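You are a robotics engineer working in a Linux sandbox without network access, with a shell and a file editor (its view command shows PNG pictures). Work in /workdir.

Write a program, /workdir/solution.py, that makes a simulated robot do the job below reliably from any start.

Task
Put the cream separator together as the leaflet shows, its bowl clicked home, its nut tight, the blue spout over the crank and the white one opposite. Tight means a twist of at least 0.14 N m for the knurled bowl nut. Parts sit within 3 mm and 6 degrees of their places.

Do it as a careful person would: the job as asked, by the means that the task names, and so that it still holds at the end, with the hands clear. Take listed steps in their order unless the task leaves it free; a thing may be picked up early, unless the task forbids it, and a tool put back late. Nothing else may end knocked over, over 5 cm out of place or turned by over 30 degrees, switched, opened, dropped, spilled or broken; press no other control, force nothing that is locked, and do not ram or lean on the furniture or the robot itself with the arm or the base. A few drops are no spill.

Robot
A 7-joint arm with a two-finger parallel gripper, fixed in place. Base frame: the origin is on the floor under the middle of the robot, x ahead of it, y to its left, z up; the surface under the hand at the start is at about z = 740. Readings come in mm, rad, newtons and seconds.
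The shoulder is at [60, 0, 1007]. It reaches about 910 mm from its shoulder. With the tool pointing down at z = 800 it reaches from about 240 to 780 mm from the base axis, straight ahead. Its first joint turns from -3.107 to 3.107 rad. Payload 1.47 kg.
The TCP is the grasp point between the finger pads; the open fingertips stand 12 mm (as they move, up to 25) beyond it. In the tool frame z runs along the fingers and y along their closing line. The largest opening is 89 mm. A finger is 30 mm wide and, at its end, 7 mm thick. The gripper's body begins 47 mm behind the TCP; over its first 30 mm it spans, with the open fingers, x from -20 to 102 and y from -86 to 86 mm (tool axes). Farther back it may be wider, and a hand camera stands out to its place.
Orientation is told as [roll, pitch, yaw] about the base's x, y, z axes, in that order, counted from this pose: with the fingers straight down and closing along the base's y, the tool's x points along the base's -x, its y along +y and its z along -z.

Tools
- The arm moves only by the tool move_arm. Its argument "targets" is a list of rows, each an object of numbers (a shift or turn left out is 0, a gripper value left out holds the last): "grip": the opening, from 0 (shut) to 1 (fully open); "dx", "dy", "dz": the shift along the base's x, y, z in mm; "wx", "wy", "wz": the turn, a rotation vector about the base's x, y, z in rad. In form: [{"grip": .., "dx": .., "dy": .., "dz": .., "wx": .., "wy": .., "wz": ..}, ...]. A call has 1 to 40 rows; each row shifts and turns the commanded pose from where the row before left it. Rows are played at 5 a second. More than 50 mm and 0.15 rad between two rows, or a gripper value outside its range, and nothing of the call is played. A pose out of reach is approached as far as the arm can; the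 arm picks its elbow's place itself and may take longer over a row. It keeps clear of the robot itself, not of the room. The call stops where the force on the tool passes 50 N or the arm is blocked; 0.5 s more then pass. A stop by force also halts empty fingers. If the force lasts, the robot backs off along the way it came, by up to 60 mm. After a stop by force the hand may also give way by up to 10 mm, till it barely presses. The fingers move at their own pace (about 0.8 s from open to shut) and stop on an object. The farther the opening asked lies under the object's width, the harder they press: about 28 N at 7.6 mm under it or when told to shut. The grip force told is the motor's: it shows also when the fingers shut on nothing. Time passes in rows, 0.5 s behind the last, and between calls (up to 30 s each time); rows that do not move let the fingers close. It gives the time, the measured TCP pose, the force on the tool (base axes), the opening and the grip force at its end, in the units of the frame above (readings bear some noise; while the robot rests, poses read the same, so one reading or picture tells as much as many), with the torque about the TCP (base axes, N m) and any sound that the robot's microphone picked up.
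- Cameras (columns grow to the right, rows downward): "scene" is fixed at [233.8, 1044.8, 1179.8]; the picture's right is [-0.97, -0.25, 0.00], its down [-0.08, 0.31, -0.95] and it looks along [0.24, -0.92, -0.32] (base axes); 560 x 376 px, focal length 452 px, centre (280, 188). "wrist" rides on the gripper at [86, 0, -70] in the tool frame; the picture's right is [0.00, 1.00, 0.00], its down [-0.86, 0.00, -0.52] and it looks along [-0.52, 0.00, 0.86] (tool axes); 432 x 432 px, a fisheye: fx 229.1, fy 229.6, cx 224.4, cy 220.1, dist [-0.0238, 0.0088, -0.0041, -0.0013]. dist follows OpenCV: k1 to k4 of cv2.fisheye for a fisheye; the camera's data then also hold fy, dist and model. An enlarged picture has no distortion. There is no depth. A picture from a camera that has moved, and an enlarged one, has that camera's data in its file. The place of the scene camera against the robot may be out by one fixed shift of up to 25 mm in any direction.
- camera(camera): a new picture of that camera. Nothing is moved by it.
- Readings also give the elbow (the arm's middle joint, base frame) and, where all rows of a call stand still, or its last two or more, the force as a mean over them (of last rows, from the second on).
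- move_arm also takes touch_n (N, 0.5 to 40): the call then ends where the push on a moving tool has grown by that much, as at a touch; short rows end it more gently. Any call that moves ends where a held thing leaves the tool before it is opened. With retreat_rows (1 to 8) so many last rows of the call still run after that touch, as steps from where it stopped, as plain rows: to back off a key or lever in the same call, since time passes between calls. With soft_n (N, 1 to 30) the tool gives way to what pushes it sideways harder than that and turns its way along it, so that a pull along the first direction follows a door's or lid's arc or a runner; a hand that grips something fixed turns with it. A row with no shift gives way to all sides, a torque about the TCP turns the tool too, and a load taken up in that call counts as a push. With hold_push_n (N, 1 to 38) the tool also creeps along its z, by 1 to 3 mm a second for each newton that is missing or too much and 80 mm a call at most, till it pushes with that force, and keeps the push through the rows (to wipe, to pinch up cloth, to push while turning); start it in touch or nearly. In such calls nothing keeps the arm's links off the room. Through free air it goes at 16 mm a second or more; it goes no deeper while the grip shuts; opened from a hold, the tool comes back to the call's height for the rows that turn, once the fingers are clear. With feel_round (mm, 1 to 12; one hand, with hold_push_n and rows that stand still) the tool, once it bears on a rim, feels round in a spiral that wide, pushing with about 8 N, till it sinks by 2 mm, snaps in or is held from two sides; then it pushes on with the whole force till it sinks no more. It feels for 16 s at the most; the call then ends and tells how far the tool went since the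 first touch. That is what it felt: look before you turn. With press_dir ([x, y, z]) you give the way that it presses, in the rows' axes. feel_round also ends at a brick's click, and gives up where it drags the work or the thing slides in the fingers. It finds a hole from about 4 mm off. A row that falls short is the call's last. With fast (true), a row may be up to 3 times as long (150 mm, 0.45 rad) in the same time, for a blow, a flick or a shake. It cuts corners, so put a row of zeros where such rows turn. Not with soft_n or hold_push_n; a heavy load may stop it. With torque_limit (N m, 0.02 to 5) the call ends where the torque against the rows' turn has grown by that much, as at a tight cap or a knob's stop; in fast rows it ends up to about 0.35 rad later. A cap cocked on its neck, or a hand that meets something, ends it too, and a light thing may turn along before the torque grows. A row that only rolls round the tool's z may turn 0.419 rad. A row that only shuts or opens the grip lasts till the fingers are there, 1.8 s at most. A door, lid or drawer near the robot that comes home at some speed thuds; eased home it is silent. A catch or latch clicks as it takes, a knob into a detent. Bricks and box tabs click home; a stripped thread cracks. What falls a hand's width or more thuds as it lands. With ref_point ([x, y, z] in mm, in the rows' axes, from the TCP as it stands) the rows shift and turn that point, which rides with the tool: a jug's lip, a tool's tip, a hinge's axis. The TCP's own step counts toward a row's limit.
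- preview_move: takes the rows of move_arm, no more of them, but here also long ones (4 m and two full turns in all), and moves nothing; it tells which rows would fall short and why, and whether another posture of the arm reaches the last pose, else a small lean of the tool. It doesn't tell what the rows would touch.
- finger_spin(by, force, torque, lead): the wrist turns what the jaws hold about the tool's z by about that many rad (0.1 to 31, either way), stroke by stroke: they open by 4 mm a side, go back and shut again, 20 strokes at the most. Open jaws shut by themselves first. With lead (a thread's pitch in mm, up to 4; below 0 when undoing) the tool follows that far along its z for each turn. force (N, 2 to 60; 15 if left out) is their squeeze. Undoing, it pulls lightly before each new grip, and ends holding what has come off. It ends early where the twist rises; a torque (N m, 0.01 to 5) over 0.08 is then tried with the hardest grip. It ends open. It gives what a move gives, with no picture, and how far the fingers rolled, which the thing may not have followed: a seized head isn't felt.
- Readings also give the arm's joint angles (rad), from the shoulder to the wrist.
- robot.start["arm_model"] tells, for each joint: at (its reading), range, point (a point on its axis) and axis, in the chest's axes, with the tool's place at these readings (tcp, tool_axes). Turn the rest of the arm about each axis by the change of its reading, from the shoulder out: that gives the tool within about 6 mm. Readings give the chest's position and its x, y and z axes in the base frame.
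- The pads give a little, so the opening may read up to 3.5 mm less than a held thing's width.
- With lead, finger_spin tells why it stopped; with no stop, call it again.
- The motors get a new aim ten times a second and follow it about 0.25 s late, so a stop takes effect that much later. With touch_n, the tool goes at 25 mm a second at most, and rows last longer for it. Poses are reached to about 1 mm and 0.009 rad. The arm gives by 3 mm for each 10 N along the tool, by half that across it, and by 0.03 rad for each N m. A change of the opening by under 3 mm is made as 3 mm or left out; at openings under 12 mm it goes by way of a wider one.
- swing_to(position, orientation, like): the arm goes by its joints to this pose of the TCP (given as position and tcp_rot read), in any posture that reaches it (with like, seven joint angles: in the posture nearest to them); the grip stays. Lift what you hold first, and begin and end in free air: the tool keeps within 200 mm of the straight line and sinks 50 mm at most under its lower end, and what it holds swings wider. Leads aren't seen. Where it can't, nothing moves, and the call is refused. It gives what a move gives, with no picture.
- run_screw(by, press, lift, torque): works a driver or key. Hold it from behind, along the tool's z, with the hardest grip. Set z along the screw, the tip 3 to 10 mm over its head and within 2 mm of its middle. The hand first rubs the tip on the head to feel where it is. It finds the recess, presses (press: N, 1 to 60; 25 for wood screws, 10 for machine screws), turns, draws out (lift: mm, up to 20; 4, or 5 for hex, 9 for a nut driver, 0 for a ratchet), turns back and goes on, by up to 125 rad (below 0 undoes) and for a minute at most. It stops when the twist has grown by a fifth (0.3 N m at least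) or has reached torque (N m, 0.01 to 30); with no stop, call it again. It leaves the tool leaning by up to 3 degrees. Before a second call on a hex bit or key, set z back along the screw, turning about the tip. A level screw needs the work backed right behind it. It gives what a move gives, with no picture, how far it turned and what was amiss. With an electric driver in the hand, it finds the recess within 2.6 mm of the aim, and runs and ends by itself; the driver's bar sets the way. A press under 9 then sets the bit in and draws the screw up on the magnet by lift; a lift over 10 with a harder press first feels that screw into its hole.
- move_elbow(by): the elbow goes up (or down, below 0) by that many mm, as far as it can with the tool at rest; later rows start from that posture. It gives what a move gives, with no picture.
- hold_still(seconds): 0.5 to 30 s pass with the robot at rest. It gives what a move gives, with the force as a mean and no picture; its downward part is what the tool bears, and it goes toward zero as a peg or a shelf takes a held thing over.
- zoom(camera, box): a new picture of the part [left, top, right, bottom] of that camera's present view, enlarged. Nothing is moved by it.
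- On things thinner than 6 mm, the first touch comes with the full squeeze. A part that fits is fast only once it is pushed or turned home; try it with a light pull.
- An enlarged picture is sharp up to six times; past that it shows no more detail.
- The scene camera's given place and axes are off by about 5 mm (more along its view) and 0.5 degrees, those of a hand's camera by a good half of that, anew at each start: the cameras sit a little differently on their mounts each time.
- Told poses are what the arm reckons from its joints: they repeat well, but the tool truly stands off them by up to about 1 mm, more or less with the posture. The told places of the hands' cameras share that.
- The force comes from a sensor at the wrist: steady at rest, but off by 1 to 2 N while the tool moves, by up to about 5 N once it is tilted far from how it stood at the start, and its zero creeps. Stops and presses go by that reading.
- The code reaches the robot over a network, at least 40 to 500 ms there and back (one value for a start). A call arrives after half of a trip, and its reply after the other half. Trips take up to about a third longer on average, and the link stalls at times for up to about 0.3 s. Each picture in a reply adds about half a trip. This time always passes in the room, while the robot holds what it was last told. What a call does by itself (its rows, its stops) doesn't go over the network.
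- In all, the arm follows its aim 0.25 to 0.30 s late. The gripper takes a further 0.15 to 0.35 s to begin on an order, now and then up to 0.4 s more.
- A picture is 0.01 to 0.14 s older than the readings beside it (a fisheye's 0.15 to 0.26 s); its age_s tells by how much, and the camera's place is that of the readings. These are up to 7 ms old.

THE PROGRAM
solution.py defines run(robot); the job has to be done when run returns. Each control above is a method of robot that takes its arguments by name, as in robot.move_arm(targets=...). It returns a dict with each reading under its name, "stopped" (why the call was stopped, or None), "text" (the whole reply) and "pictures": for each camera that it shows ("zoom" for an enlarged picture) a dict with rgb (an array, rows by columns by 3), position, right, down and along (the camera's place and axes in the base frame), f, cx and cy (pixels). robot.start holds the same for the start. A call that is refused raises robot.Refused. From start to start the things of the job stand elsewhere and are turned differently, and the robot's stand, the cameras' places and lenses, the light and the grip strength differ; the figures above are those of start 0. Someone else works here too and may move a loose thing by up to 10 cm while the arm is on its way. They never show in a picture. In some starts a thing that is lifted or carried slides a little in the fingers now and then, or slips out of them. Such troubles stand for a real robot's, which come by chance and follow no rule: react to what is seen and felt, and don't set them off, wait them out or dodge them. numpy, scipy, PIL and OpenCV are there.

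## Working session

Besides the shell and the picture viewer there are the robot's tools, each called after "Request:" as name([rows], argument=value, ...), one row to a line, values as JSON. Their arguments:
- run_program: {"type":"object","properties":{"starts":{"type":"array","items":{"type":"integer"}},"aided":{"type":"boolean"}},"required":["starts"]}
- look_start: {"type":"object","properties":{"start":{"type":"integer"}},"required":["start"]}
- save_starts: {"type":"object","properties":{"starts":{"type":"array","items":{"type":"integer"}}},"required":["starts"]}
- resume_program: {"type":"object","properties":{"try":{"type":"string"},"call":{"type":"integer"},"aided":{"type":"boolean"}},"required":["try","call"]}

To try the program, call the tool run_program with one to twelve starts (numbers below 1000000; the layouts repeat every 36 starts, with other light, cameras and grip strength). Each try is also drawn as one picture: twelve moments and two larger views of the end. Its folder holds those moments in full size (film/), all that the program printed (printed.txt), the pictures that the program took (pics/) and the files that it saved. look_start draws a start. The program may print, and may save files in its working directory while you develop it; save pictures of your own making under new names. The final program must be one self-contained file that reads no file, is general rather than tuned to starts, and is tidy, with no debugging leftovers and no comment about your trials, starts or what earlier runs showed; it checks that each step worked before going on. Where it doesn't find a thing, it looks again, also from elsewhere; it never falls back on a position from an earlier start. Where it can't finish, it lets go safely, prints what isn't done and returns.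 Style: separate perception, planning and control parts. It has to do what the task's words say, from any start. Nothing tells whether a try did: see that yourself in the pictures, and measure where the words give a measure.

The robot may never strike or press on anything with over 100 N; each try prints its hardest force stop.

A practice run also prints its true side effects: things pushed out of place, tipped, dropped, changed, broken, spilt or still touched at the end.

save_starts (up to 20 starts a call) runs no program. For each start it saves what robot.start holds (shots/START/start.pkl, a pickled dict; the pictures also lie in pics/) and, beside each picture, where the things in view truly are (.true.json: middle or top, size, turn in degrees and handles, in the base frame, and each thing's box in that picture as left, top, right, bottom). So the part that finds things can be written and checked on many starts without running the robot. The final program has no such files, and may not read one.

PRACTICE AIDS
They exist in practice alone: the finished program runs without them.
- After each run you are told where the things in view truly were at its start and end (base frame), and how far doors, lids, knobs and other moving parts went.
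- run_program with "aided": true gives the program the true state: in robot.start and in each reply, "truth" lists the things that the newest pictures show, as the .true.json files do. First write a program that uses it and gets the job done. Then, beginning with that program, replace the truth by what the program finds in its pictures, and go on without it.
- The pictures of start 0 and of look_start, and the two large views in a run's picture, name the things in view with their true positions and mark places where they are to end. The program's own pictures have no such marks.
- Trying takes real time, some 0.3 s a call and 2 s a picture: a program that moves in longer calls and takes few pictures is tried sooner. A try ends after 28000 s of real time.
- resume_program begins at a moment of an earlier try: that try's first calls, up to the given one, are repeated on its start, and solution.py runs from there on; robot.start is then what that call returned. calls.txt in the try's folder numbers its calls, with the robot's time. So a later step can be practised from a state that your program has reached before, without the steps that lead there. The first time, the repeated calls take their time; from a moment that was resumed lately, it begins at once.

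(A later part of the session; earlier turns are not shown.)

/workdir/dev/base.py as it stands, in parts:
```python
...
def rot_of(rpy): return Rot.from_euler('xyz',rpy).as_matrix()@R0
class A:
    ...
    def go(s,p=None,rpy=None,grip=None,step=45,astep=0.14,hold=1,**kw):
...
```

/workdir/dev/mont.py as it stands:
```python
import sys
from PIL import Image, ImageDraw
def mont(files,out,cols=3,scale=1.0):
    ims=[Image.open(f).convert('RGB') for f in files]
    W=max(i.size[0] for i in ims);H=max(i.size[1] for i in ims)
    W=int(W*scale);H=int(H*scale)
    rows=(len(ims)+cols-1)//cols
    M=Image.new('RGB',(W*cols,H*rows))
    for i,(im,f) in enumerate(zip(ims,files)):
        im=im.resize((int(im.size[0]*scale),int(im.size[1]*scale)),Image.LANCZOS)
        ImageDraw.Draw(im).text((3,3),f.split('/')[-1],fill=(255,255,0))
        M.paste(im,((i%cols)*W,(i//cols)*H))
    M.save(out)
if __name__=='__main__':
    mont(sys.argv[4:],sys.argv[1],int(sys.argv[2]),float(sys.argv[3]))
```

View /tmp/m.png

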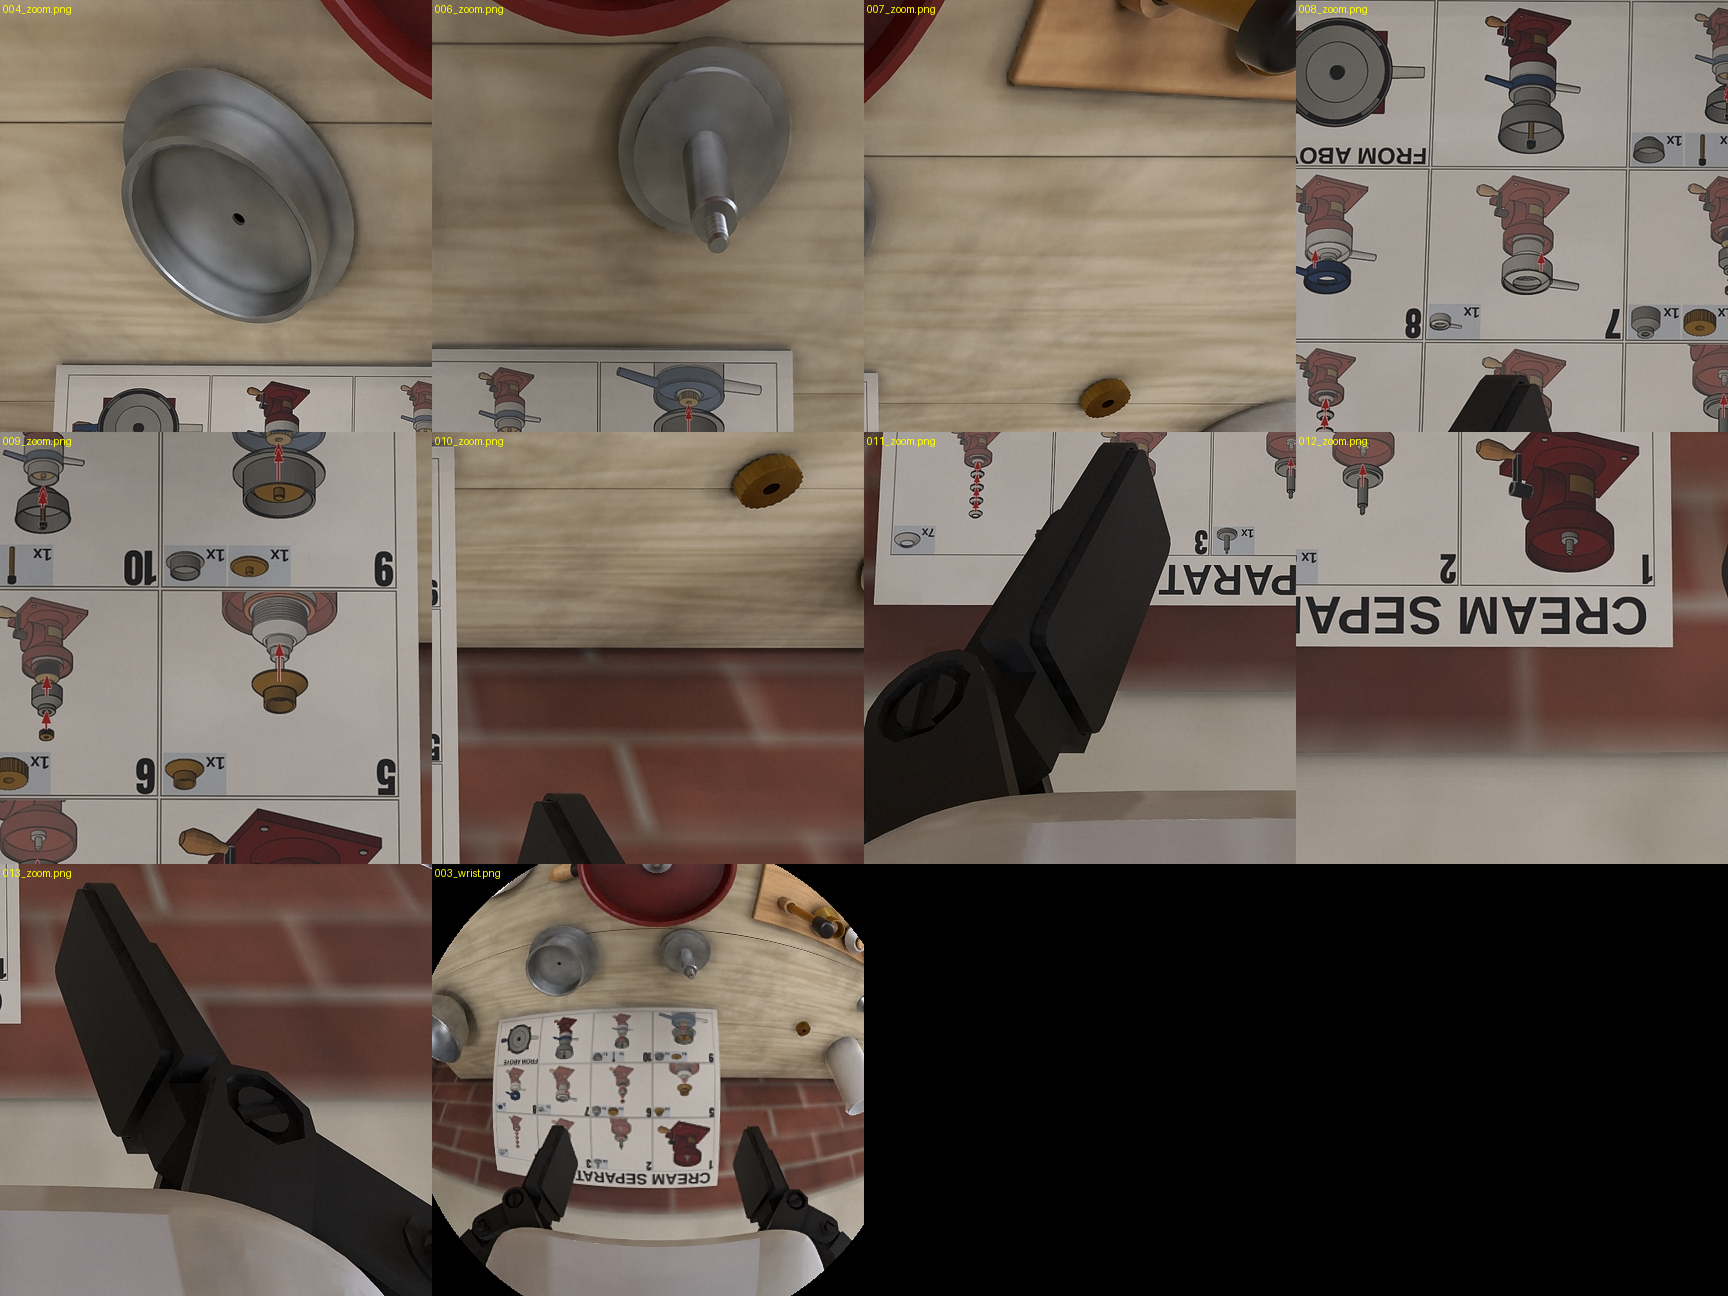

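```bash
cd /workdir; cat dev/base.py > solution.py; cat >> solution.py <<'E'
def run(robot):
    a=A(robot)
    r=a.go([480,0,1100],[0,0,0])
    r=a.go([660,-60,1060],[0,-0.6,0],grip=1); print(r['text'])
    p=robot.camera(camera='wrist')['pictures']['wrist']
    print({k:v for k,v in p.items() if k!='rgb'})
    for y in (110,165,220):
        for x in (110,165,220,275):
            robot.zoom(camera='wrist',box=[x-8,y-8,x+67,y+67])
E
```

```text
(no output)
```

Request:
run_program(starts=[0])

```text
start 0: the program ran to its end; ended at 13 s after 15 calls; force stops 0; side effects: none; picture: runs/004_start0/film.png
truly, at the start (base frame, mm): bowl ring middle [382.0, 241.0, 753.0], turned -85.0 degrees; disc carrier middle [695.0, 445.0, 762.0], turned 166.0 degrees; separator disc middle [489.0, 449.0, 771.0], turned -92.0 degrees; separator disc middle [487.0, 379.0, 771.0], turned -92.0 degrees; separator disc middle [484.0, 309.0, 771.0], turned -92.0 degrees; separator disc middle [481.0, 239.0, 771.0], turned -92.0 degrees; separator disc middle [573.0, 446.0, 771.0], turned -92.0 degrees; separator disc middle [570.0, 376.0, 771.0], turned -92.0 degrees; separator disc middle [568.0, 306.0, 771.0], turned -92.0 degrees; top disc middle [565.0, 236.0, 777.0], turned -92.0 degrees; bowl hood middle [363.0, 513.0, 768.0], turned -34.0 degrees; skim milk spout middle [480.0, -233.0, 764.0], turned 102.0 degrees; cream spout middle [425.0, -469.0, 756.0], turned 175.0 degrees; float chamber middle [663.0, -139.0, 763.0], turned -8.0 degrees; milk float middle [378.0, 12.0, 750.0], turned 79.0 degrees; milk tank middle [714.0, -445.0, 784.0], turned 153.0 degrees
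truly, at the end (base frame, mm): bowl ring middle [382.0, 241.0, 753.0], turned -85.0 degrees; disc carrier middle [695.0, 445.0, 762.0], turned 166.0 degrees; separator disc middle [489.0, 449.0, 771.0], turned -92.0 degrees; separator disc middle [487.0, 379.0, 771.0], turned -92.0 degrees; separator disc middle [484.0, 309.0, 771.0], turned -92.0 degrees; separator disc middle [481.0, 239.0, 771.0], turned -92.0 degrees; separator disc middle [573.0, 446.0, 771.0], turned -92.0 degrees; separator disc middle [570.0, 376.0, 771.0], turned -92.0 degrees; separator disc middle [568.0, 306.0, 771.0], turned -92.0 degrees; top disc middle [565.0, 236.0, 777.0], turned -92.0 degrees; bowl hood middle [363.0, 513.0, 768.0], turned -34.0 degrees; skim milk spout middle [480.0, -233.0, 764.0], turned 102.0 degrees; cream spout middle [425.0, -469.0, 756.0], turned 175.0 degrees; float chamber middle [663.0, -139.0, 763.0], turned -8.0 degrees; milk float middle [378.0, 12.0, 750.0], turned 79.0 degrees; milk tank middle [714.0, -445.0, 784.0], turned 153.0 degrees
time: 4.6
position: [660.1, -60.2, 1059.8]
tcp_rot: [-0.002, -0.597, 0.0]
ft_force: [0.0, 0.2, 0.3]
torque: [-0.04, 0.03, -0.03]
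finger_gap: 88.8
grasp_force: 0.1
joint angles: [-0.504, 0.026, 0.394, 1.991, 0.103, 0.536, 2.957]
elbow: [118.9, -8.9, 1298.9]
joints allow a turn about the tool's z of: [0.0, -5.934]
chest position: [0.0, -0.1, 1007.0]
chest axes: [[1.0, 0.0, 0.0], [0.0, 1.0, 0.0], [0.0, 0.0, 1.0]]
{'position': array([ 548.8,  -62.1, 1069.4]), 'right': array([ 0.0018,  1.    , -0.    ]), 'down': array([ 4.155e-01, -7.000e-04,  9.096e-01]), 'along': array([ 0.9096, -0.0017, -0.4155]), 'f': 229.1, 'cx': 224.4, 'cy': 220.1, 'fy': 229.6, 'dist': array([-0.0238,  0.0088, -0.0041, -0.0013]), 'model': 'fisheye', 'age_s': 0.202}
```

```bash
cd /workdir; python3 - <<'E'
import glob
from PIL import Image
fs=sorted(glob.glob('runs/004_start0/pics/*zoom.png'))
M=Image.new('RGB',(432*4,432*3))
for i,f in enumerate(fs): M.paste(Image.open(f),((i%4)*432,(i//4)*432))
M.rotate(180).save('/tmp/m.png')
E
```

```text
(no output)
```

View /tmp/m.png

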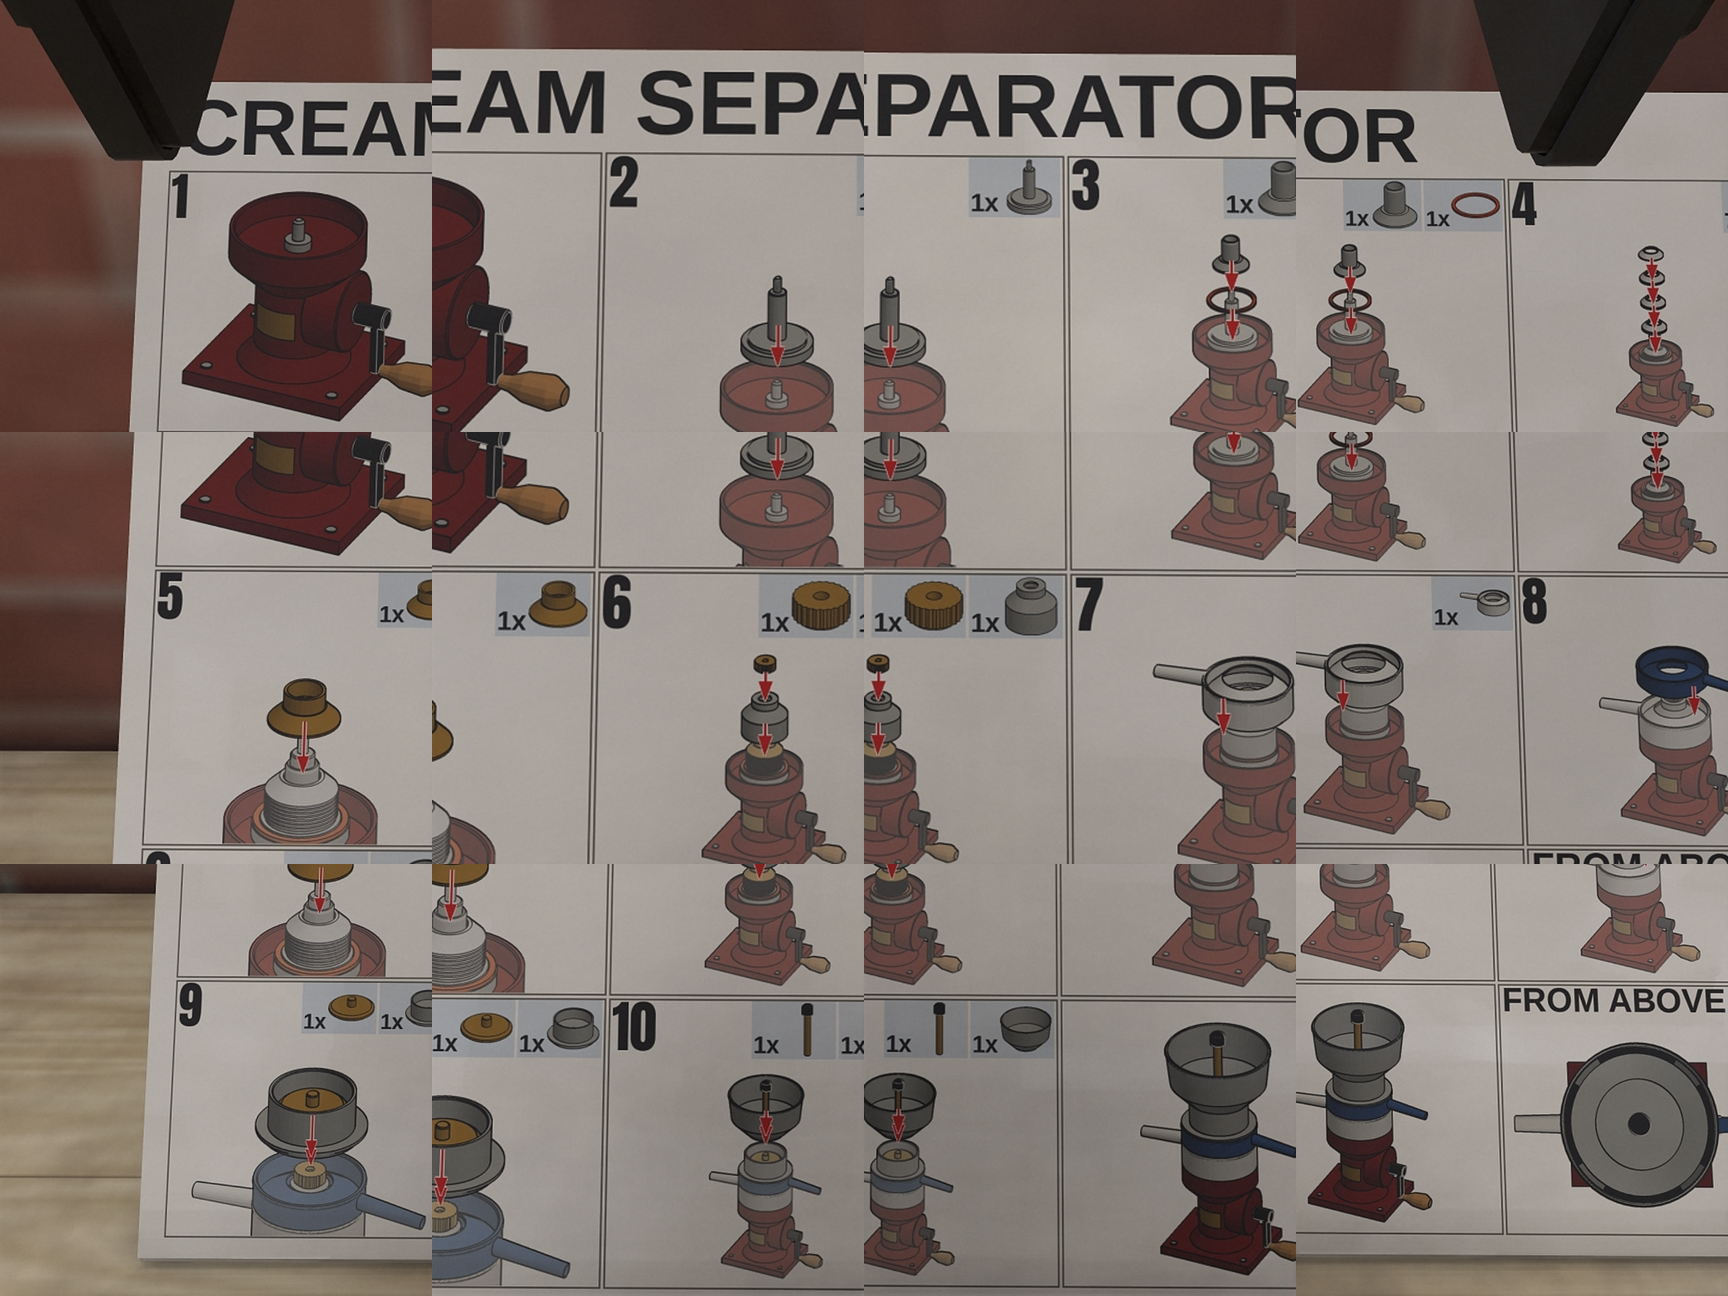

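```bash
cd /workdir; python3 - <<'E'
import json,glob,pickle,numpy as np,collections
S=collections.defaultdict(list)
for i in range(20):
    T={}
    for f in glob.glob(f'shots/{i}/pics/*.true.json'):
        for t in json.load(open(f))['things']: T[(t['name'],tuple(t['centre']))]=t
    d=pickle.load(open(f'shots/{i}/start.pkl','rb'))
    print(i,sum(k[0]=='separator disc' for k in T),d['position'],d['tcp_rot'],d['chest position'],d['joint angles'],np.round(d['pictures']['scene']['position']),d['pictures']['scene']['f'],d['pictures']['wrist']['f'])
    for t in T.values(): S[t['name']].append(t)
for n,l in S.items():
    c=np.array([t['centre'] for t in l])
    print(n,c.min(0),c.max(0),set(tuple(t['size']) for t in l),set(t['tilt'] for t in l), set(tuple(t['foot_top_z']) for t in l))
print([t['yaw'] for t in S['top disc']])
print([t['yaw'] for t in S['bowl ring']])
print(d['pictures']['wrist'].keys())
E
```

```text
0 7 [418.4, -279.1, 1160.6] [0.0, -0.002, 0.0] [0.0, -0.1, 1007.0] [-0.223, -0.035, -0.426, 1.518, -0.014, 1.653, 2.491] [ 234. 1045. 1180.] 451.8 229.1
1 7 [368.3, -280.2, 1081.2] [0.0, 0.0, 0.0] [0.0, -0.0, 1007.1] [-0.604, -0.211, -0.117, 1.936, -0.024, 1.415, 2.426] [ -16.  761. 1311.] 417.3 229.1
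2 7 [390.0, 163.9, 1137.1] [0.0, 0.0, -0.002] [-0.0, -0.2, 1007.2] [1.246, -0.435, -0.581, 1.888, -0.234, 1.621, -2.443] [ -67.  789. 1282.] 493.8 229.1
3 7 [342.1, 116.8, 1157.4] [0.0, 0.0, 0.0] [0.1, -0.1, 1007.3] [1.138, -0.623, -0.456, 1.967, -0.264, 1.74, -2.429] [ 227.  734. 1287.] 390.5 229.1
4 7 [390.9, -27.1, 1101.3] [0.0, 0.0, 0.0] [0.0, -0.2, 1006.9] [1.215, -0.867, -0.771, 2.068, -0.571, 1.744, -2.597] [-124.  846. 1130.] 516.5 229.1
5 7 [386.9, 63.6, 1147.2] [-0.002, -0.002, -0.002] [-0.1, 0.1, 1007.1] [1.396, -0.728, -0.714, 1.922, -0.466, 1.789, -2.426] [ 145.  906. 1361.] 372.5 229.1
6 7 [411.4, -212.0, 1107.2] [0.0, 0.0, 0.0] [-0.0, -0.0, 1007.0] [-0.77, -0.227, 0.195, 1.873, 0.044, 1.491, 2.559] [-244.  745. 1171.] 469.7 229.1
7 7 [391.7, -4.5, 1065.0] [0.0, 0.0, 0.002] [-0.1, -0.0, 1007.1] [1.428, -1.047, -0.833, 2.162, -0.714, 1.777, -2.393] [  95.  972. 1293.] 442.4 229.1
8 7 [430.5, 189.2, 1131.0] [0.0, 0.0, 0.0] [-0.1, -0.0, 1006.8] [1.14, -0.23, -0.569, 1.772, -0.124, 1.566, -2.557] [ -14.  962. 1199.] 475.9 229.1
9 7 [384.7, 72.6, 1145.2] [0.0, 0.0, 0.0] [0.0, -0.0, 1007.0] [1.414, -0.728, -0.712, 1.929, -0.461, 1.782, -2.403] [  42. 1016. 1369.] 379.7 229.1
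10 7 [391.3, 3.6, 1166.1] [0.002, -0.002, 0.0] [0.2, 0.1, 1007.0] [1.459, -0.848, -0.75, 1.834, -0.579, 1.934, -2.464] [ -40.  712. 1382.] 437.4 229.1
11 7 [445.5, 246.3, 1142.1] [0.0, 0.0, 0.0] [0.1, -0.1, 1006.9] [0.567, -0.038, 0.002, 1.581, 0.0, 1.599, -2.573] [ 165.  878. 1297.] 471.2 229.1
12 7 [452.7, -91.4, 1139.6] [0.002, -0.002, 0.0] [-0.1, 0.0, 1007.1] [-0.752, -0.253, 0.435, 1.782, 0.108, 1.59, 2.813] [ 235.  968. 1180.] 428.9 229.1
13 7 [359.8, -186.3, 1149.1] [0.0, 0.0, 0.0] [-0.0, -0.1, 1007.3] [-0.586, -0.382, 0.023, 1.894, 0.009, 1.63, 2.576] [ -26.  893. 1336.] 452.2 229.1
14 7 [393.8, 92.4, 1086.6] [0.002, 0.0, -0.001] [0.0, 0.0, 1006.8] [1.316, -0.67, -0.724, 2.101, -0.424, 1.576, -2.433] [-735. 1181. 1425.] 516.5 229.1
15 7 [384.0, 75.0, 1138.6] [0.0, 0.002, 0.0] [-0.0, 0.0, 1007.0] [1.419, -0.735, -0.716, 1.951, -0.464, 1.768, -2.393] [-288. 1495. 1362.] 516.5 229.1
16 7 [401.2, -231.6, 1081.4] [0.0, 0.0, -0.002] [-0.1, -0.1, 1007.0] [-0.723, -0.225, 0.11, 1.95, 0.024, 1.415, 2.525] [-322. 1631. 1543.] 516.5 229.1
17 7 [371.6, -33.4, 1083.0] [0.0, -0.002, 0.002] [-0.1, 0.1, 1007.0] [-1.714, -1.216, 0.759, 2.128, 0.78, 1.974, 2.115] [ -16.  900. 1316.] 446.1 229.1
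18 7 [426.2, -180.7, 1069.1] [0.0, 0.0, 0.0] [0.0, 0.1, 1007.0] [-0.773, -0.25, 0.276, 1.998, 0.068, 1.384, 2.621] [-342. 1102. 1185.] 516.5 229.1
19 7 [417.9, 199.1, 1063.3] [0.0, 0.0, -0.002] [0.1, 0.1, 1007.0] [1.189, -0.291, -0.586, 2.009, -0.162, 1.379, -2.487] [ -86.  812. 1199.] 458.0 229.1
bowl ring [324. 124. 753.] [497. 366. 753.] {(70.0, 70.0, 3.0)} {0} {(752.0, 755.0)}
disc carrier [ 314. -143.  762.] [797. 464. 770.] {(52.0, 52.0, 44.0)} {0, 14, 15, 16, 22, 23} {(738.0, 797.0), (737.0, 804.0), (737.0, 803.0), (740.0, 784.0), (737.0, 799.0)}
separator disc [438. 135. 771.] [713. 545. 771.] {(55.0, 55.0, 12.0)} {0} {(765.0, 777.0)}
top disc [534. 129. 777.] [710. 335. 777.] {(55.0, 55.0, 25.0)} {0} {(765.0, 790.0)}
bowl hood [316. 299. 768.] [529. 612. 768.] {(69.0, 69.0, 57.0)} {0} {(740.0, 797.0)}
skim milk spout [ 339. -268.  764.] [605.  80. 764.] {(181.0, 112.0, 48.0)} {0} {(740.0, 788.0)}
cream spout [ 374. -535.  756.] [ 613. -309.  756.] {(181.0, 112.0, 33.0)} {0} {(740.0, 773.0)}
float chamber [ 487. -326.  763.] [776.   4. 763.] {(112.0, 112.0, 47.0)} {0} {(740.0, 787.0)}
milk float [378. -75. 750.] [851. 367. 750.] {(70.0, 70.0, 21.0)} {0} {(740.0, 761.0)}
milk tank [ 554. -535.  784.] [ 791. -336.  784.] {(158.0, 158.0, 88.0)} {0} {(740.0, 828.0)}
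[-92.0, -89.0, -99.0, -90.0, -88.0, -89.0, -91.0, -90.0, -91.0, -102.0, -90.0, -97.0, -95.0, -78.0, -100.0, -91.0, -91.0, -90.0, -92.0, -90.0]
[-85.0, -81.0, -93.0, -79.0, -90.0, -121.0, -91.0, -63.0, -86.0, -115.0, -108.0, -107.0, -85.0, -102.0, -109.0, -84.0, -93.0, -87.0, -71.0, -55.0]
dict_keys(['position', 'right', 'down', 'along', 'f', 'cx', 'cy', 'fy', 'dist', 'model', 'age_s', 'rgb'])
```

```bash
cd /workdir; python3 - <<'E'
import json,glob,pickle,numpy as np,collections
for i in range(20):
    T={}
    for f in glob.glob(f'shots/{i}/pics/*.true.json'):
        for t in json.load(open(f))['things']: T[(t['name'],tuple(t['centre']))]=t
    for t in T.values():
        if t['name']=='disc carrier': print(i,t)
E
python3 dev/mont.py /tmp/m.png 4 1 shots/1[2-9]/pics/000_wrist.png;python3 dev/mont.py /tmp/m2.png 3 1 shots/1[2-9]/pics/000_scene.png; python3 -c "import matplotlib; print(matplotlib.__version__)"; pip list 2>/dev/null
```

```text
0 {'name': 'disc carrier', 'centre': [695.0, 445.0, 762.0], 'size': [52.0, 52.0, 44.0], 'yaw': 166.0, 'tilt': 0, 'foot_top_z': [740.0, 784.0], 'box': [99, 270, 131, 304]}
1 {'name': 'disc carrier', 'centre': [453.0, 99.0, 770.0], 'size': [52.0, 52.0, 44.0], 'yaw': -27.0, 'tilt': 23, 'foot_top_z': [737.0, 804.0], 'box': [264, 219, 285, 244]}
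2 {'name': 'disc carrier', 'centre': [492.0, 16.0, 768.0], 'size': [52.0, 52.0, 44.0], 'yaw': -153.0, 'tilt': 14, 'foot_top_z': [738.0, 797.0], 'box': [283, 197, 306, 223]}
3 {'name': 'disc carrier', 'centre': [766.0, 314.0, 762.0], 'size': [52.0, 52.0, 44.0], 'yaw': 119.0, 'tilt': 0, 'foot_top_z': [740.0, 784.0], 'box': [101, 264, 128, 294]}
4 {'name': 'disc carrier', 'centre': [764.0, 251.0, 762.0], 'size': [52.0, 52.0, 44.0], 'yaw': -52.0, 'tilt': 0, 'foot_top_z': [740.0, 784.0], 'box': [154, 238, 179, 263]}
5 {'name': 'disc carrier', 'centre': [587.0, 193.0, 768.0], 'size': [52.0, 52.0, 44.0], 'yaw': -30.0, 'tilt': 16, 'foot_top_z': [737.0, 799.0], 'box': [215, 196, 234, 216]}
6 {'name': 'disc carrier', 'centre': [502.0, 47.0, 770.0], 'size': [52.0, 52.0, 44.0], 'yaw': -159.0, 'tilt': 22, 'foot_top_z': [737.0, 803.0], 'box': [261, 228, 282, 251]}
7 {'name': 'disc carrier', 'centre': [671.0, 393.0, 762.0], 'size': [52.0, 52.0, 44.0], 'yaw': 111.0, 'tilt': 0, 'foot_top_z': [740.0, 784.0], 'box': [144, 249, 170, 277]}
8 {'name': 'disc carrier', 'centre': [362.0, 27.0, 762.0], 'size': [52.0, 52.0, 44.0], 'yaw': -60.0, 'tilt': 0, 'foot_top_z': [740.0, 784.0], 'box': [319, 192, 342, 217]}
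9 {'name': 'disc carrier', 'centre': [706.0, 464.0, 762.0], 'size': [52.0, 52.0, 44.0], 'yaw': 91.0, 'tilt': 0, 'foot_top_z': [740.0, 784.0], 'box': [135, 213, 156, 235]}
10 {'name': 'disc carrier', 'centre': [531.0, -7.0, 762.0], 'size': [52.0, 52.0, 44.0], 'yaw': -93.0, 'tilt': 0, 'foot_top_z': [740.0, 784.0], 'box': [281, 207, 301, 230]}
11 {'name': 'disc carrier', 'centre': [797.0, 250.0, 762.0], 'size': [52.0, 52.0, 44.0], 'yaw': -179.0, 'tilt': 0, 'foot_top_z': [740.0, 784.0], 'box': [106, 211, 131, 238]}
12 {'name': 'disc carrier', 'centre': [772.0, 236.0, 762.0], 'size': [52.0, 52.0, 44.0], 'yaw': -56.0, 'tilt': 0, 'foot_top_z': [740.0, 784.0], 'box': [109, 225, 135, 251]}
13 {'name': 'disc carrier', 'centre': [565.0, -123.0, 768.0], 'size': [52.0, 52.0, 44.0], 'yaw': -144.0, 'tilt': 15, 'foot_top_z': [737.0, 799.0], 'box': [279, 175, 288, 191]}
14 {'name': 'disc carrier', 'centre': [510.0, -49.0, 762.0], 'size': [52.0, 52.0, 44.0], 'yaw': 16.0, 'tilt': 0, 'foot_top_z': [740.0, 784.0], 'box': [314, 211, 328, 226]}
15 {'name': 'disc carrier', 'centre': [456.0, 306.0, 762.0], 'size': [52.0, 52.0, 44.0], 'yaw': -9.0, 'tilt': 0, 'foot_top_z': [740.0, 784.0], 'box': [237, 255, 255, 274]}
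16 {'name': 'disc carrier', 'centre': [365.0, 415.0, 762.0], 'size': [52.0, 52.0, 44.0], 'yaw': 40.0, 'tilt': 0, 'foot_top_z': [740.0, 784.0], 'box': [258, 251, 275, 270]}
17 {'name': 'disc carrier', 'centre': [724.0, 367.0, 762.0], 'size': [52.0, 52.0, 44.0], 'yaw': 63.0, 'tilt': 0, 'foot_top_z': [740.0, 784.0], 'box': [127, 232, 151, 258]}
18 {'name': 'disc carrier', 'centre': [314.0, -143.0, 762.0], 'size': [52.0, 52.0, 44.0], 'yaw': -128.0, 'tilt': 0, 'foot_top_z': [740.0, 784.0], 'box': [331, 225, 350, 244]}
19 {'name': 'disc carrier', 'centre': [718.0, 230.0, 762.0], 'size': [52.0, 52.0, 44.0], 'yaw': 158.0, 'tilt': 0, 'foot_top_z': [740.0, 784.0], 'box': [169, 215, 191, 238]}Traceback (most recent call last):
  File "<string>", line 1, in <module>
    import matplotlib; print(matplotlib.__version__)
    ^^^^^^^^^^^^^^^^^
ModuleNotFoundError: No module named 'matplotlib'
```

View /tmp/m.png

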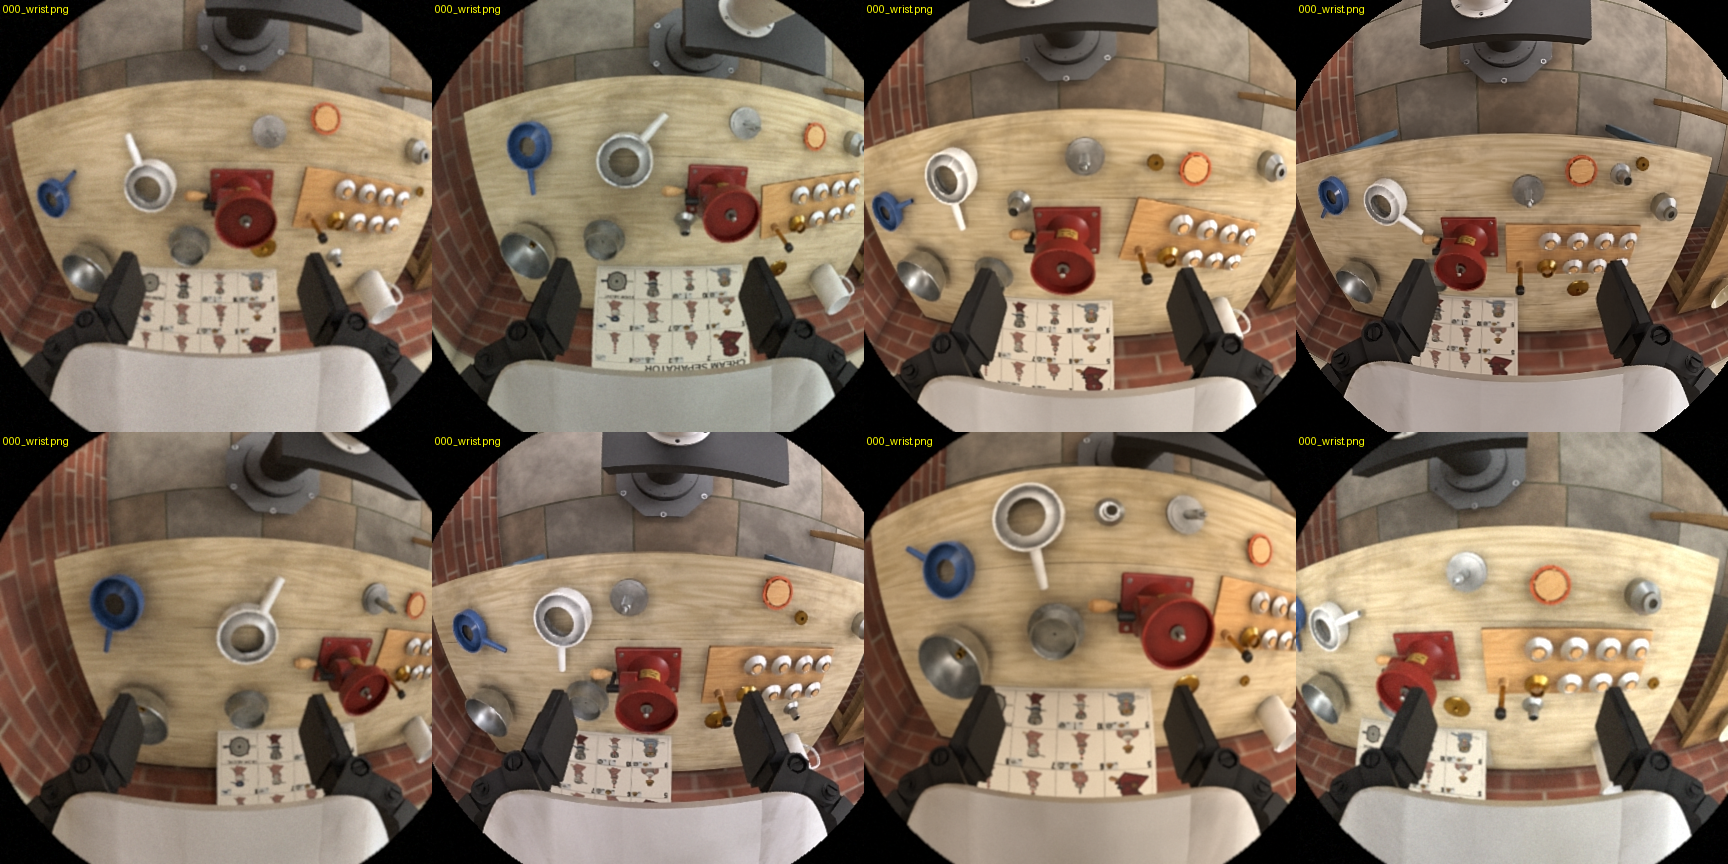

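```bash
cd /workdir
cat > dev/geo.py <<'E'
import numpy as np, json, cv2
from PIL import Image
def load(f):
    f=f.replace('.png','').replace('.json','')
    p=json.load(open(f+'.json')); p['rgb']=np.array(Image.open(f+'.png').convert('RGB')); return p
def axes(p): return np.array([p['right'],p['down'],p['along']],float)
def proj(pic,P):
    c=(np.atleast_2d(P)-np.array(pic['position']))@axes(pic).T
    if pic.get('model')=='fisheye':
        r=np.hypot(c[:,0],c[:,1])+1e-9; th=np.arctan2(r,c[:,2]); k=pic['dist']
        td=th*(1+k[0]*th**2+k[1]*th**4+k[2]*th**6+k[3]*th**8)
        return np.c_[pic['cx']+pic['f']*td*c[:,0]/r,pic['cy']+pic['fy']*td*c[:,1]/r]
    return np.c_[pic['cx']+pic['f']*c[:,0]/c[:,2],pic['cy']+pic['f']*c[:,1]/c[:,2]]
def ray(pic,uv):
    uv=np.atleast_2d(uv).astype(float)
    x=(uv[:,0]-pic['cx'])/pic['f']; y=(uv[:,1]-pic['cy'])/pic.get('fy',pic['f'])
    if pic.get('model')=='fisheye':
        td=np.hypot(x,y)+1e-9; th=td.copy(); k=pic['dist']
        for _ in range(8): th=td/(1+k[0]*th**2+k[1]*th**4+k[2]*th**6+k[3]*th**8)
        d=np.c_[np.sin(th)*x/td,np.sin(th)*y/td,np.cos(th)]
    else:
        d=np.c_[x,y,np.ones(len(x))]; d/=np.linalg.norm(d,axis=1)[:,None]
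    return d@axes(pic)
def onz(pic,uv,z):
    d=ray(pic,uv); o=np.array(pic['position']); return o+d*((z-o[2])/d[:,2])[:,None]
def tri(obs):
    A=np.zeros((3,3));b=np.zeros(3)
    for p,uv in obs:
        d=ray(p,uv)[0]; M=np.eye(3)-np.outer(d,d); A+=M; b+=M@np.array(p['position'])
    return np.linalg.solve(A,b)
E
python3 - <<'E'
import sys; sys.path.insert(0,'dev')
from geo import *
s=load('runs/002_start0/pics/002_zoom'); w=load('runs/003_start0/pics/003_wrist'); z=load('runs/003_start0/pics/006_zoom');w0=load('runs/002_start0/pics/000_wrist')
print('base top',tri([(s,(92,178)),(z,(718-432,243))]))
print('plug',tri([(s,(150,198)),(w,(827-432,929-864))]))
print('spindle',tri([(s,(253,112)),(w0,(362,215))]))
print('nut',onz(w,(803-432,1029-864),752))
E
```

```text
base top [655.17203417  36.22075953 830.30665755]
plug [557.54019824 159.51406383 860.10106356]
spindle [522.49642891  -9.54852099 887.32178843]
nut [[792.32777824 297.14189134 752.        ]]
```

```bash
cd /workdir; cat >> dev/base.py <<'E'
    CAM=np.array([86.,0,-70]); ALONG=np.array([-0.5178,0,0.8555])
    def look_pose(s,P,dist,yaw=0,pitch=0):
        R=rot_of([0,pitch,yaw])
        return np.array(P)-R@(s.CAM+dist*s.ALONG),[0,pitch,yaw]
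    def cam(s):
        d=dict(s.r.start['pictures']['wrist']) if not hasattr(s,'c0') else dict(s.c0)
        d['position']=s.p+s.R@s.CAM; d['right']=s.R@[0,1,0]; d['down']=s.R@[-0.8555,0,-0.5178]; d['along']=s.R@s.ALONG
        return d
    def zoom_at(s,P,rad,camera='wrist'):
        c=s.cam() if camera=='wrist' else s.r.start['pictures']['scene']
        uv=s.proj(c,P)[0]; h=c['f']*rad/np.linalg.norm(np.array(P)-c['position'])
        W,H=(432,432) if camera=='wrist' else (560,376)
        hx=h*W/H
        box=[max(0,uv[0]-hx),max(0,uv[1]-h),min(W,uv[0]+hx),min(H,uv[1]+h)]
        return s.r.zoom(camera=camera,box=[int(round(b)) for b in box])['pictures']['zoom']
E
cat dev/base.py > solution.py; cat >> solution.py <<'E'
def run(robot):
    a=A(robot)
    L=[('body',(522,-9,870),75),('base',(655,36,780),55),('plug',(557,159,808),65),('top',(565,236,775),35),('disc',(484,309,768),35),('ring',(382,241,750),45),
       ('hood',(363,513,768),45),('carrier',(695,445,762),35),('nut',(792,297,746),25),('float',(378,12,748),42),('white',(473,-199,764),70),('blue',(459,-472,756),70),
       ('chamber',(663,-139,763),65),('tank',(714,-445,784),90)]
    for n,P,rad in L:
        a.zoom_at(P,rad,'scene')
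    for n,P,rad in L:
        yaw=math.atan2(P[1],P[0])*0.7
        for pitch,d in ((0.0,260),(-0.35,330)):
            if n=='body': d-=40
            p,rpy=a.look_pose(P,d+(40 if n in('tank','plug') else 0),yaw,pitch)
            a.go([a.p[0],a.p[1],max(a.p[2],1020)])
            a.go([p[0],p[1],max(p[2],1020)],rpy)
            r=a.go(p,rpy)
            print(n,np.round(p),r['position'],r['stopped'],r['joint angles'])
            a.zoom_at(P,rad)
E
```

```text
(no output)
```

Request:
run_program(starts=[0])

```text
start 0: the program ran to its end; ended at 172 s after 126 calls; force stops 0; side effects: none; picture: runs/005_start0/film.png
truly, at the start (base frame, mm): bowl ring middle [382.0, 241.0, 753.0], turned -85.0 degrees; disc carrier middle [695.0, 445.0, 762.0], turned 166.0 degrees; separator disc middle [489.0, 449.0, 771.0], turned -92.0 degrees; separator disc middle [487.0, 379.0, 771.0], turned -92.0 degrees; separator disc middle [484.0, 309.0, 771.0], turned -92.0 degrees; separator disc middle [481.0, 239.0, 771.0], turned -92.0 degrees; separator disc middle [573.0, 446.0, 771.0], turned -92.0 degrees; separator disc middle [570.0, 376.0, 771.0], turned -92.0 degrees; separator disc middle [568.0, 306.0, 771.0], turned -92.0 degrees; top disc middle [565.0, 236.0, 777.0], turned -92.0 degrees; bowl hood middle [363.0, 513.0, 768.0], turned -34.0 degrees; skim milk spout middle [480.0, -233.0, 764.0], turned 102.0 degrees; cream spout middle [425.0, -469.0, 756.0], turned 175.0 degrees; float chamber middle [663.0, -139.0, 763.0], turned -8.0 degrees; milk float middle [378.0, 12.0, 750.0], turned 79.0 degrees; milk tank middle [714.0, -445.0, 784.0], turned 153.0 degrees
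truly, at the end (base frame, mm): bowl ring middle [382.0, 241.0, 753.0], turned -85.0 degrees; disc carrier middle [695.0, 445.0, 762.0], turned 166.0 degrees; separator disc middle [489.0, 449.0, 771.0], turned -92.0 degrees; separator disc middle [487.0, 379.0, 771.0], turned -92.0 degrees; separator disc middle [484.0, 309.0, 771.0], turned -92.0 degrees; separator disc middle [481.0, 239.0, 771.0], turned -92.0 degrees; separator disc middle [573.0, 446.0, 771.0], turned -92.0 degrees; separator disc middle [570.0, 376.0, 771.0], turned -92.0 degrees; separator disc middle [568.0, 306.0, 771.0], turned -92.0 degrees; top disc middle [565.0, 236.0, 777.0], turned -92.0 degrees; bowl hood middle [363.0, 513.0, 768.0], turned -34.0 degrees; skim milk spout middle [480.0, -233.0, 764.0], turned 102.0 degrees; cream spout middle [425.0, -469.0, 756.0], turned 175.0 degrees; float chamber middle [663.0, -139.0, 763.0], turned -8.0 degrees; milk float middle [378.0, 12.0, 750.0], turned 79.0 degrees; milk tank middle [714.0, -445.0, 784.0], turned 153.0 degrees
3, 1.189, 2.398, 1.213, 1.19, 2.34]
plug [489. 146. 995.] [489.3, 144.7, 995.0] None [-1.438, -0.977, 1.248, 1.965, 0.909, 1.6, 2.569]
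plug [ 377.  123. 1003.] [376.6, 123.5, 1003.6] None [-1.066, -1.555, 0.817, 2.56, 1.154, 1.693, 2.391]
top [518. 223. 927.] [517.9, 222.2, 926.8] None [-1.545, -1.304, 1.325, 1.855, 1.244, 1.717, 2.548]
top [418. 194. 945.] [418.6, 193.8, 945.3] None [-1.068, -1.618, 1.073, 2.487, 1.424, 1.644, 2.443]
disc [439. 290. 920.] [438.9, 291.0, 920.8] None [-1.292, -1.429, 1.239, 1.977, 1.307, 1.812, 2.557]
disc [343. 250. 938.] [343.7, 250.3, 949.3] None [-1.025, -2.018, 0.885, 2.546, 1.525, 2.049, 2.512]
ring [337. 222. 902.] [337.4, 222.8, 902.5] None [-1.065, -1.737, 1.082, 2.402, 1.311, 2.021, 2.402]
ring [241. 182. 920.] [241.2, 183.0, 1018.4] None [-1.089, -2.011, 0.421, 2.611, 1.054, 2.278, 2.306]
hood [325. 483. 920.] [325.2, 482.6, 920.2] None [-1.215, -1.723, 1.012, 1.679, 1.686, 2.136, 2.798]
hood [243. 418. 938.] [243.3, 418.8, 1010.7] None [-1.045, -2.012, 0.607, 2.178, 1.686, 2.285, 2.751]
carrier [650. 426. 914.] [596.7, 424.5, 1000.1] None [-2.126, -1.237, 1.379, 0.609, 1.536, 1.904, 3.065]
carrier [554. 386. 932.] [555.0, 385.6, 932.4] None [-1.475, -1.59, 1.216, 1.721, 1.689, 1.607, 2.714]
nut [745. 285. 898.] [691.3, 311.4, 997.8] None [-2.389, -1.246, 1.379, 0.525, 1.585, 1.843, 3.051]
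nut [644. 259. 916.] [643.9, 259.0, 916.2] None [-1.717, -1.494, 1.335, 1.693, 1.641, 1.494, 2.611]
float [329.  11. 900.] [329.4, 10.5, 900.7] None [-1.337, -1.559, 1.033, 2.681, 1.073, 1.785, 2.183]
float [226.   9. 918.] [250.8, 8.9, 1019.8] None [-1.276, -1.698, 0.398, 2.716, 0.712, 1.951, 2.142]
white [ 426. -186.  916.] [425.4, -185.3, 916.5] None [-2.056, -0.983, 1.299, 2.264, 0.955, 1.386, 2.213]
white [ 326. -157.  934.] [326.5, -157.4, 934.5] None [-1.627, -1.281, 0.852, 2.808, 1.122, 1.354, 2.002]
blue [ 418. -446.  908.] [417.7, -446.1, 907.8] None [-1.522, 0.511, 0.764, 1.681, -0.387, 1.112, 3.061]
blue [ 330. -391.  926.] [330.5, -391.1, 926.3] None [-1.78, -0.154, 0.768, 2.388, 0.464, 0.595, 2.346]
chamber [ 615. -132.  915.] [614.4, -132.0, 915.2] None [-0.258, 0.375, 0.028, 1.702, -0.009, 1.061, 3.056]
chamber [ 512. -117.  933.] [512.7, -117.0, 933.4] None [-0.255, -0.168, -0.007, 2.447, 0.08, 0.524, 2.957]
tank [ 650. -419.  971.] [630.9, -377.8, 1017.4] None [-0.56, 0.99, -0.141, 0.407, 0.14, 1.702, 2.885]
tank [ 544. -375.  979.] [544.2, -375.1, 978.9] None [-0.621, 0.241, -0.072, 1.82, 0.176, 0.749, 2.74]
```

```bash
cd /workdir; ls runs/005_start0/pics/*zoom.png | wc -l; F=($(ls runs/005_start0/pics/*zoom.png)); python3 dev/mont.py /tmp/m.png 3 1 ${F[@]:0:14};  python3 dev/mont.py /tmp/m2.png 4 1 ${F[@]:14:16}; python3 dev/mont.py /tmp/m3.png 4 1 ${F[@]:30:12}
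```

```text
42
```

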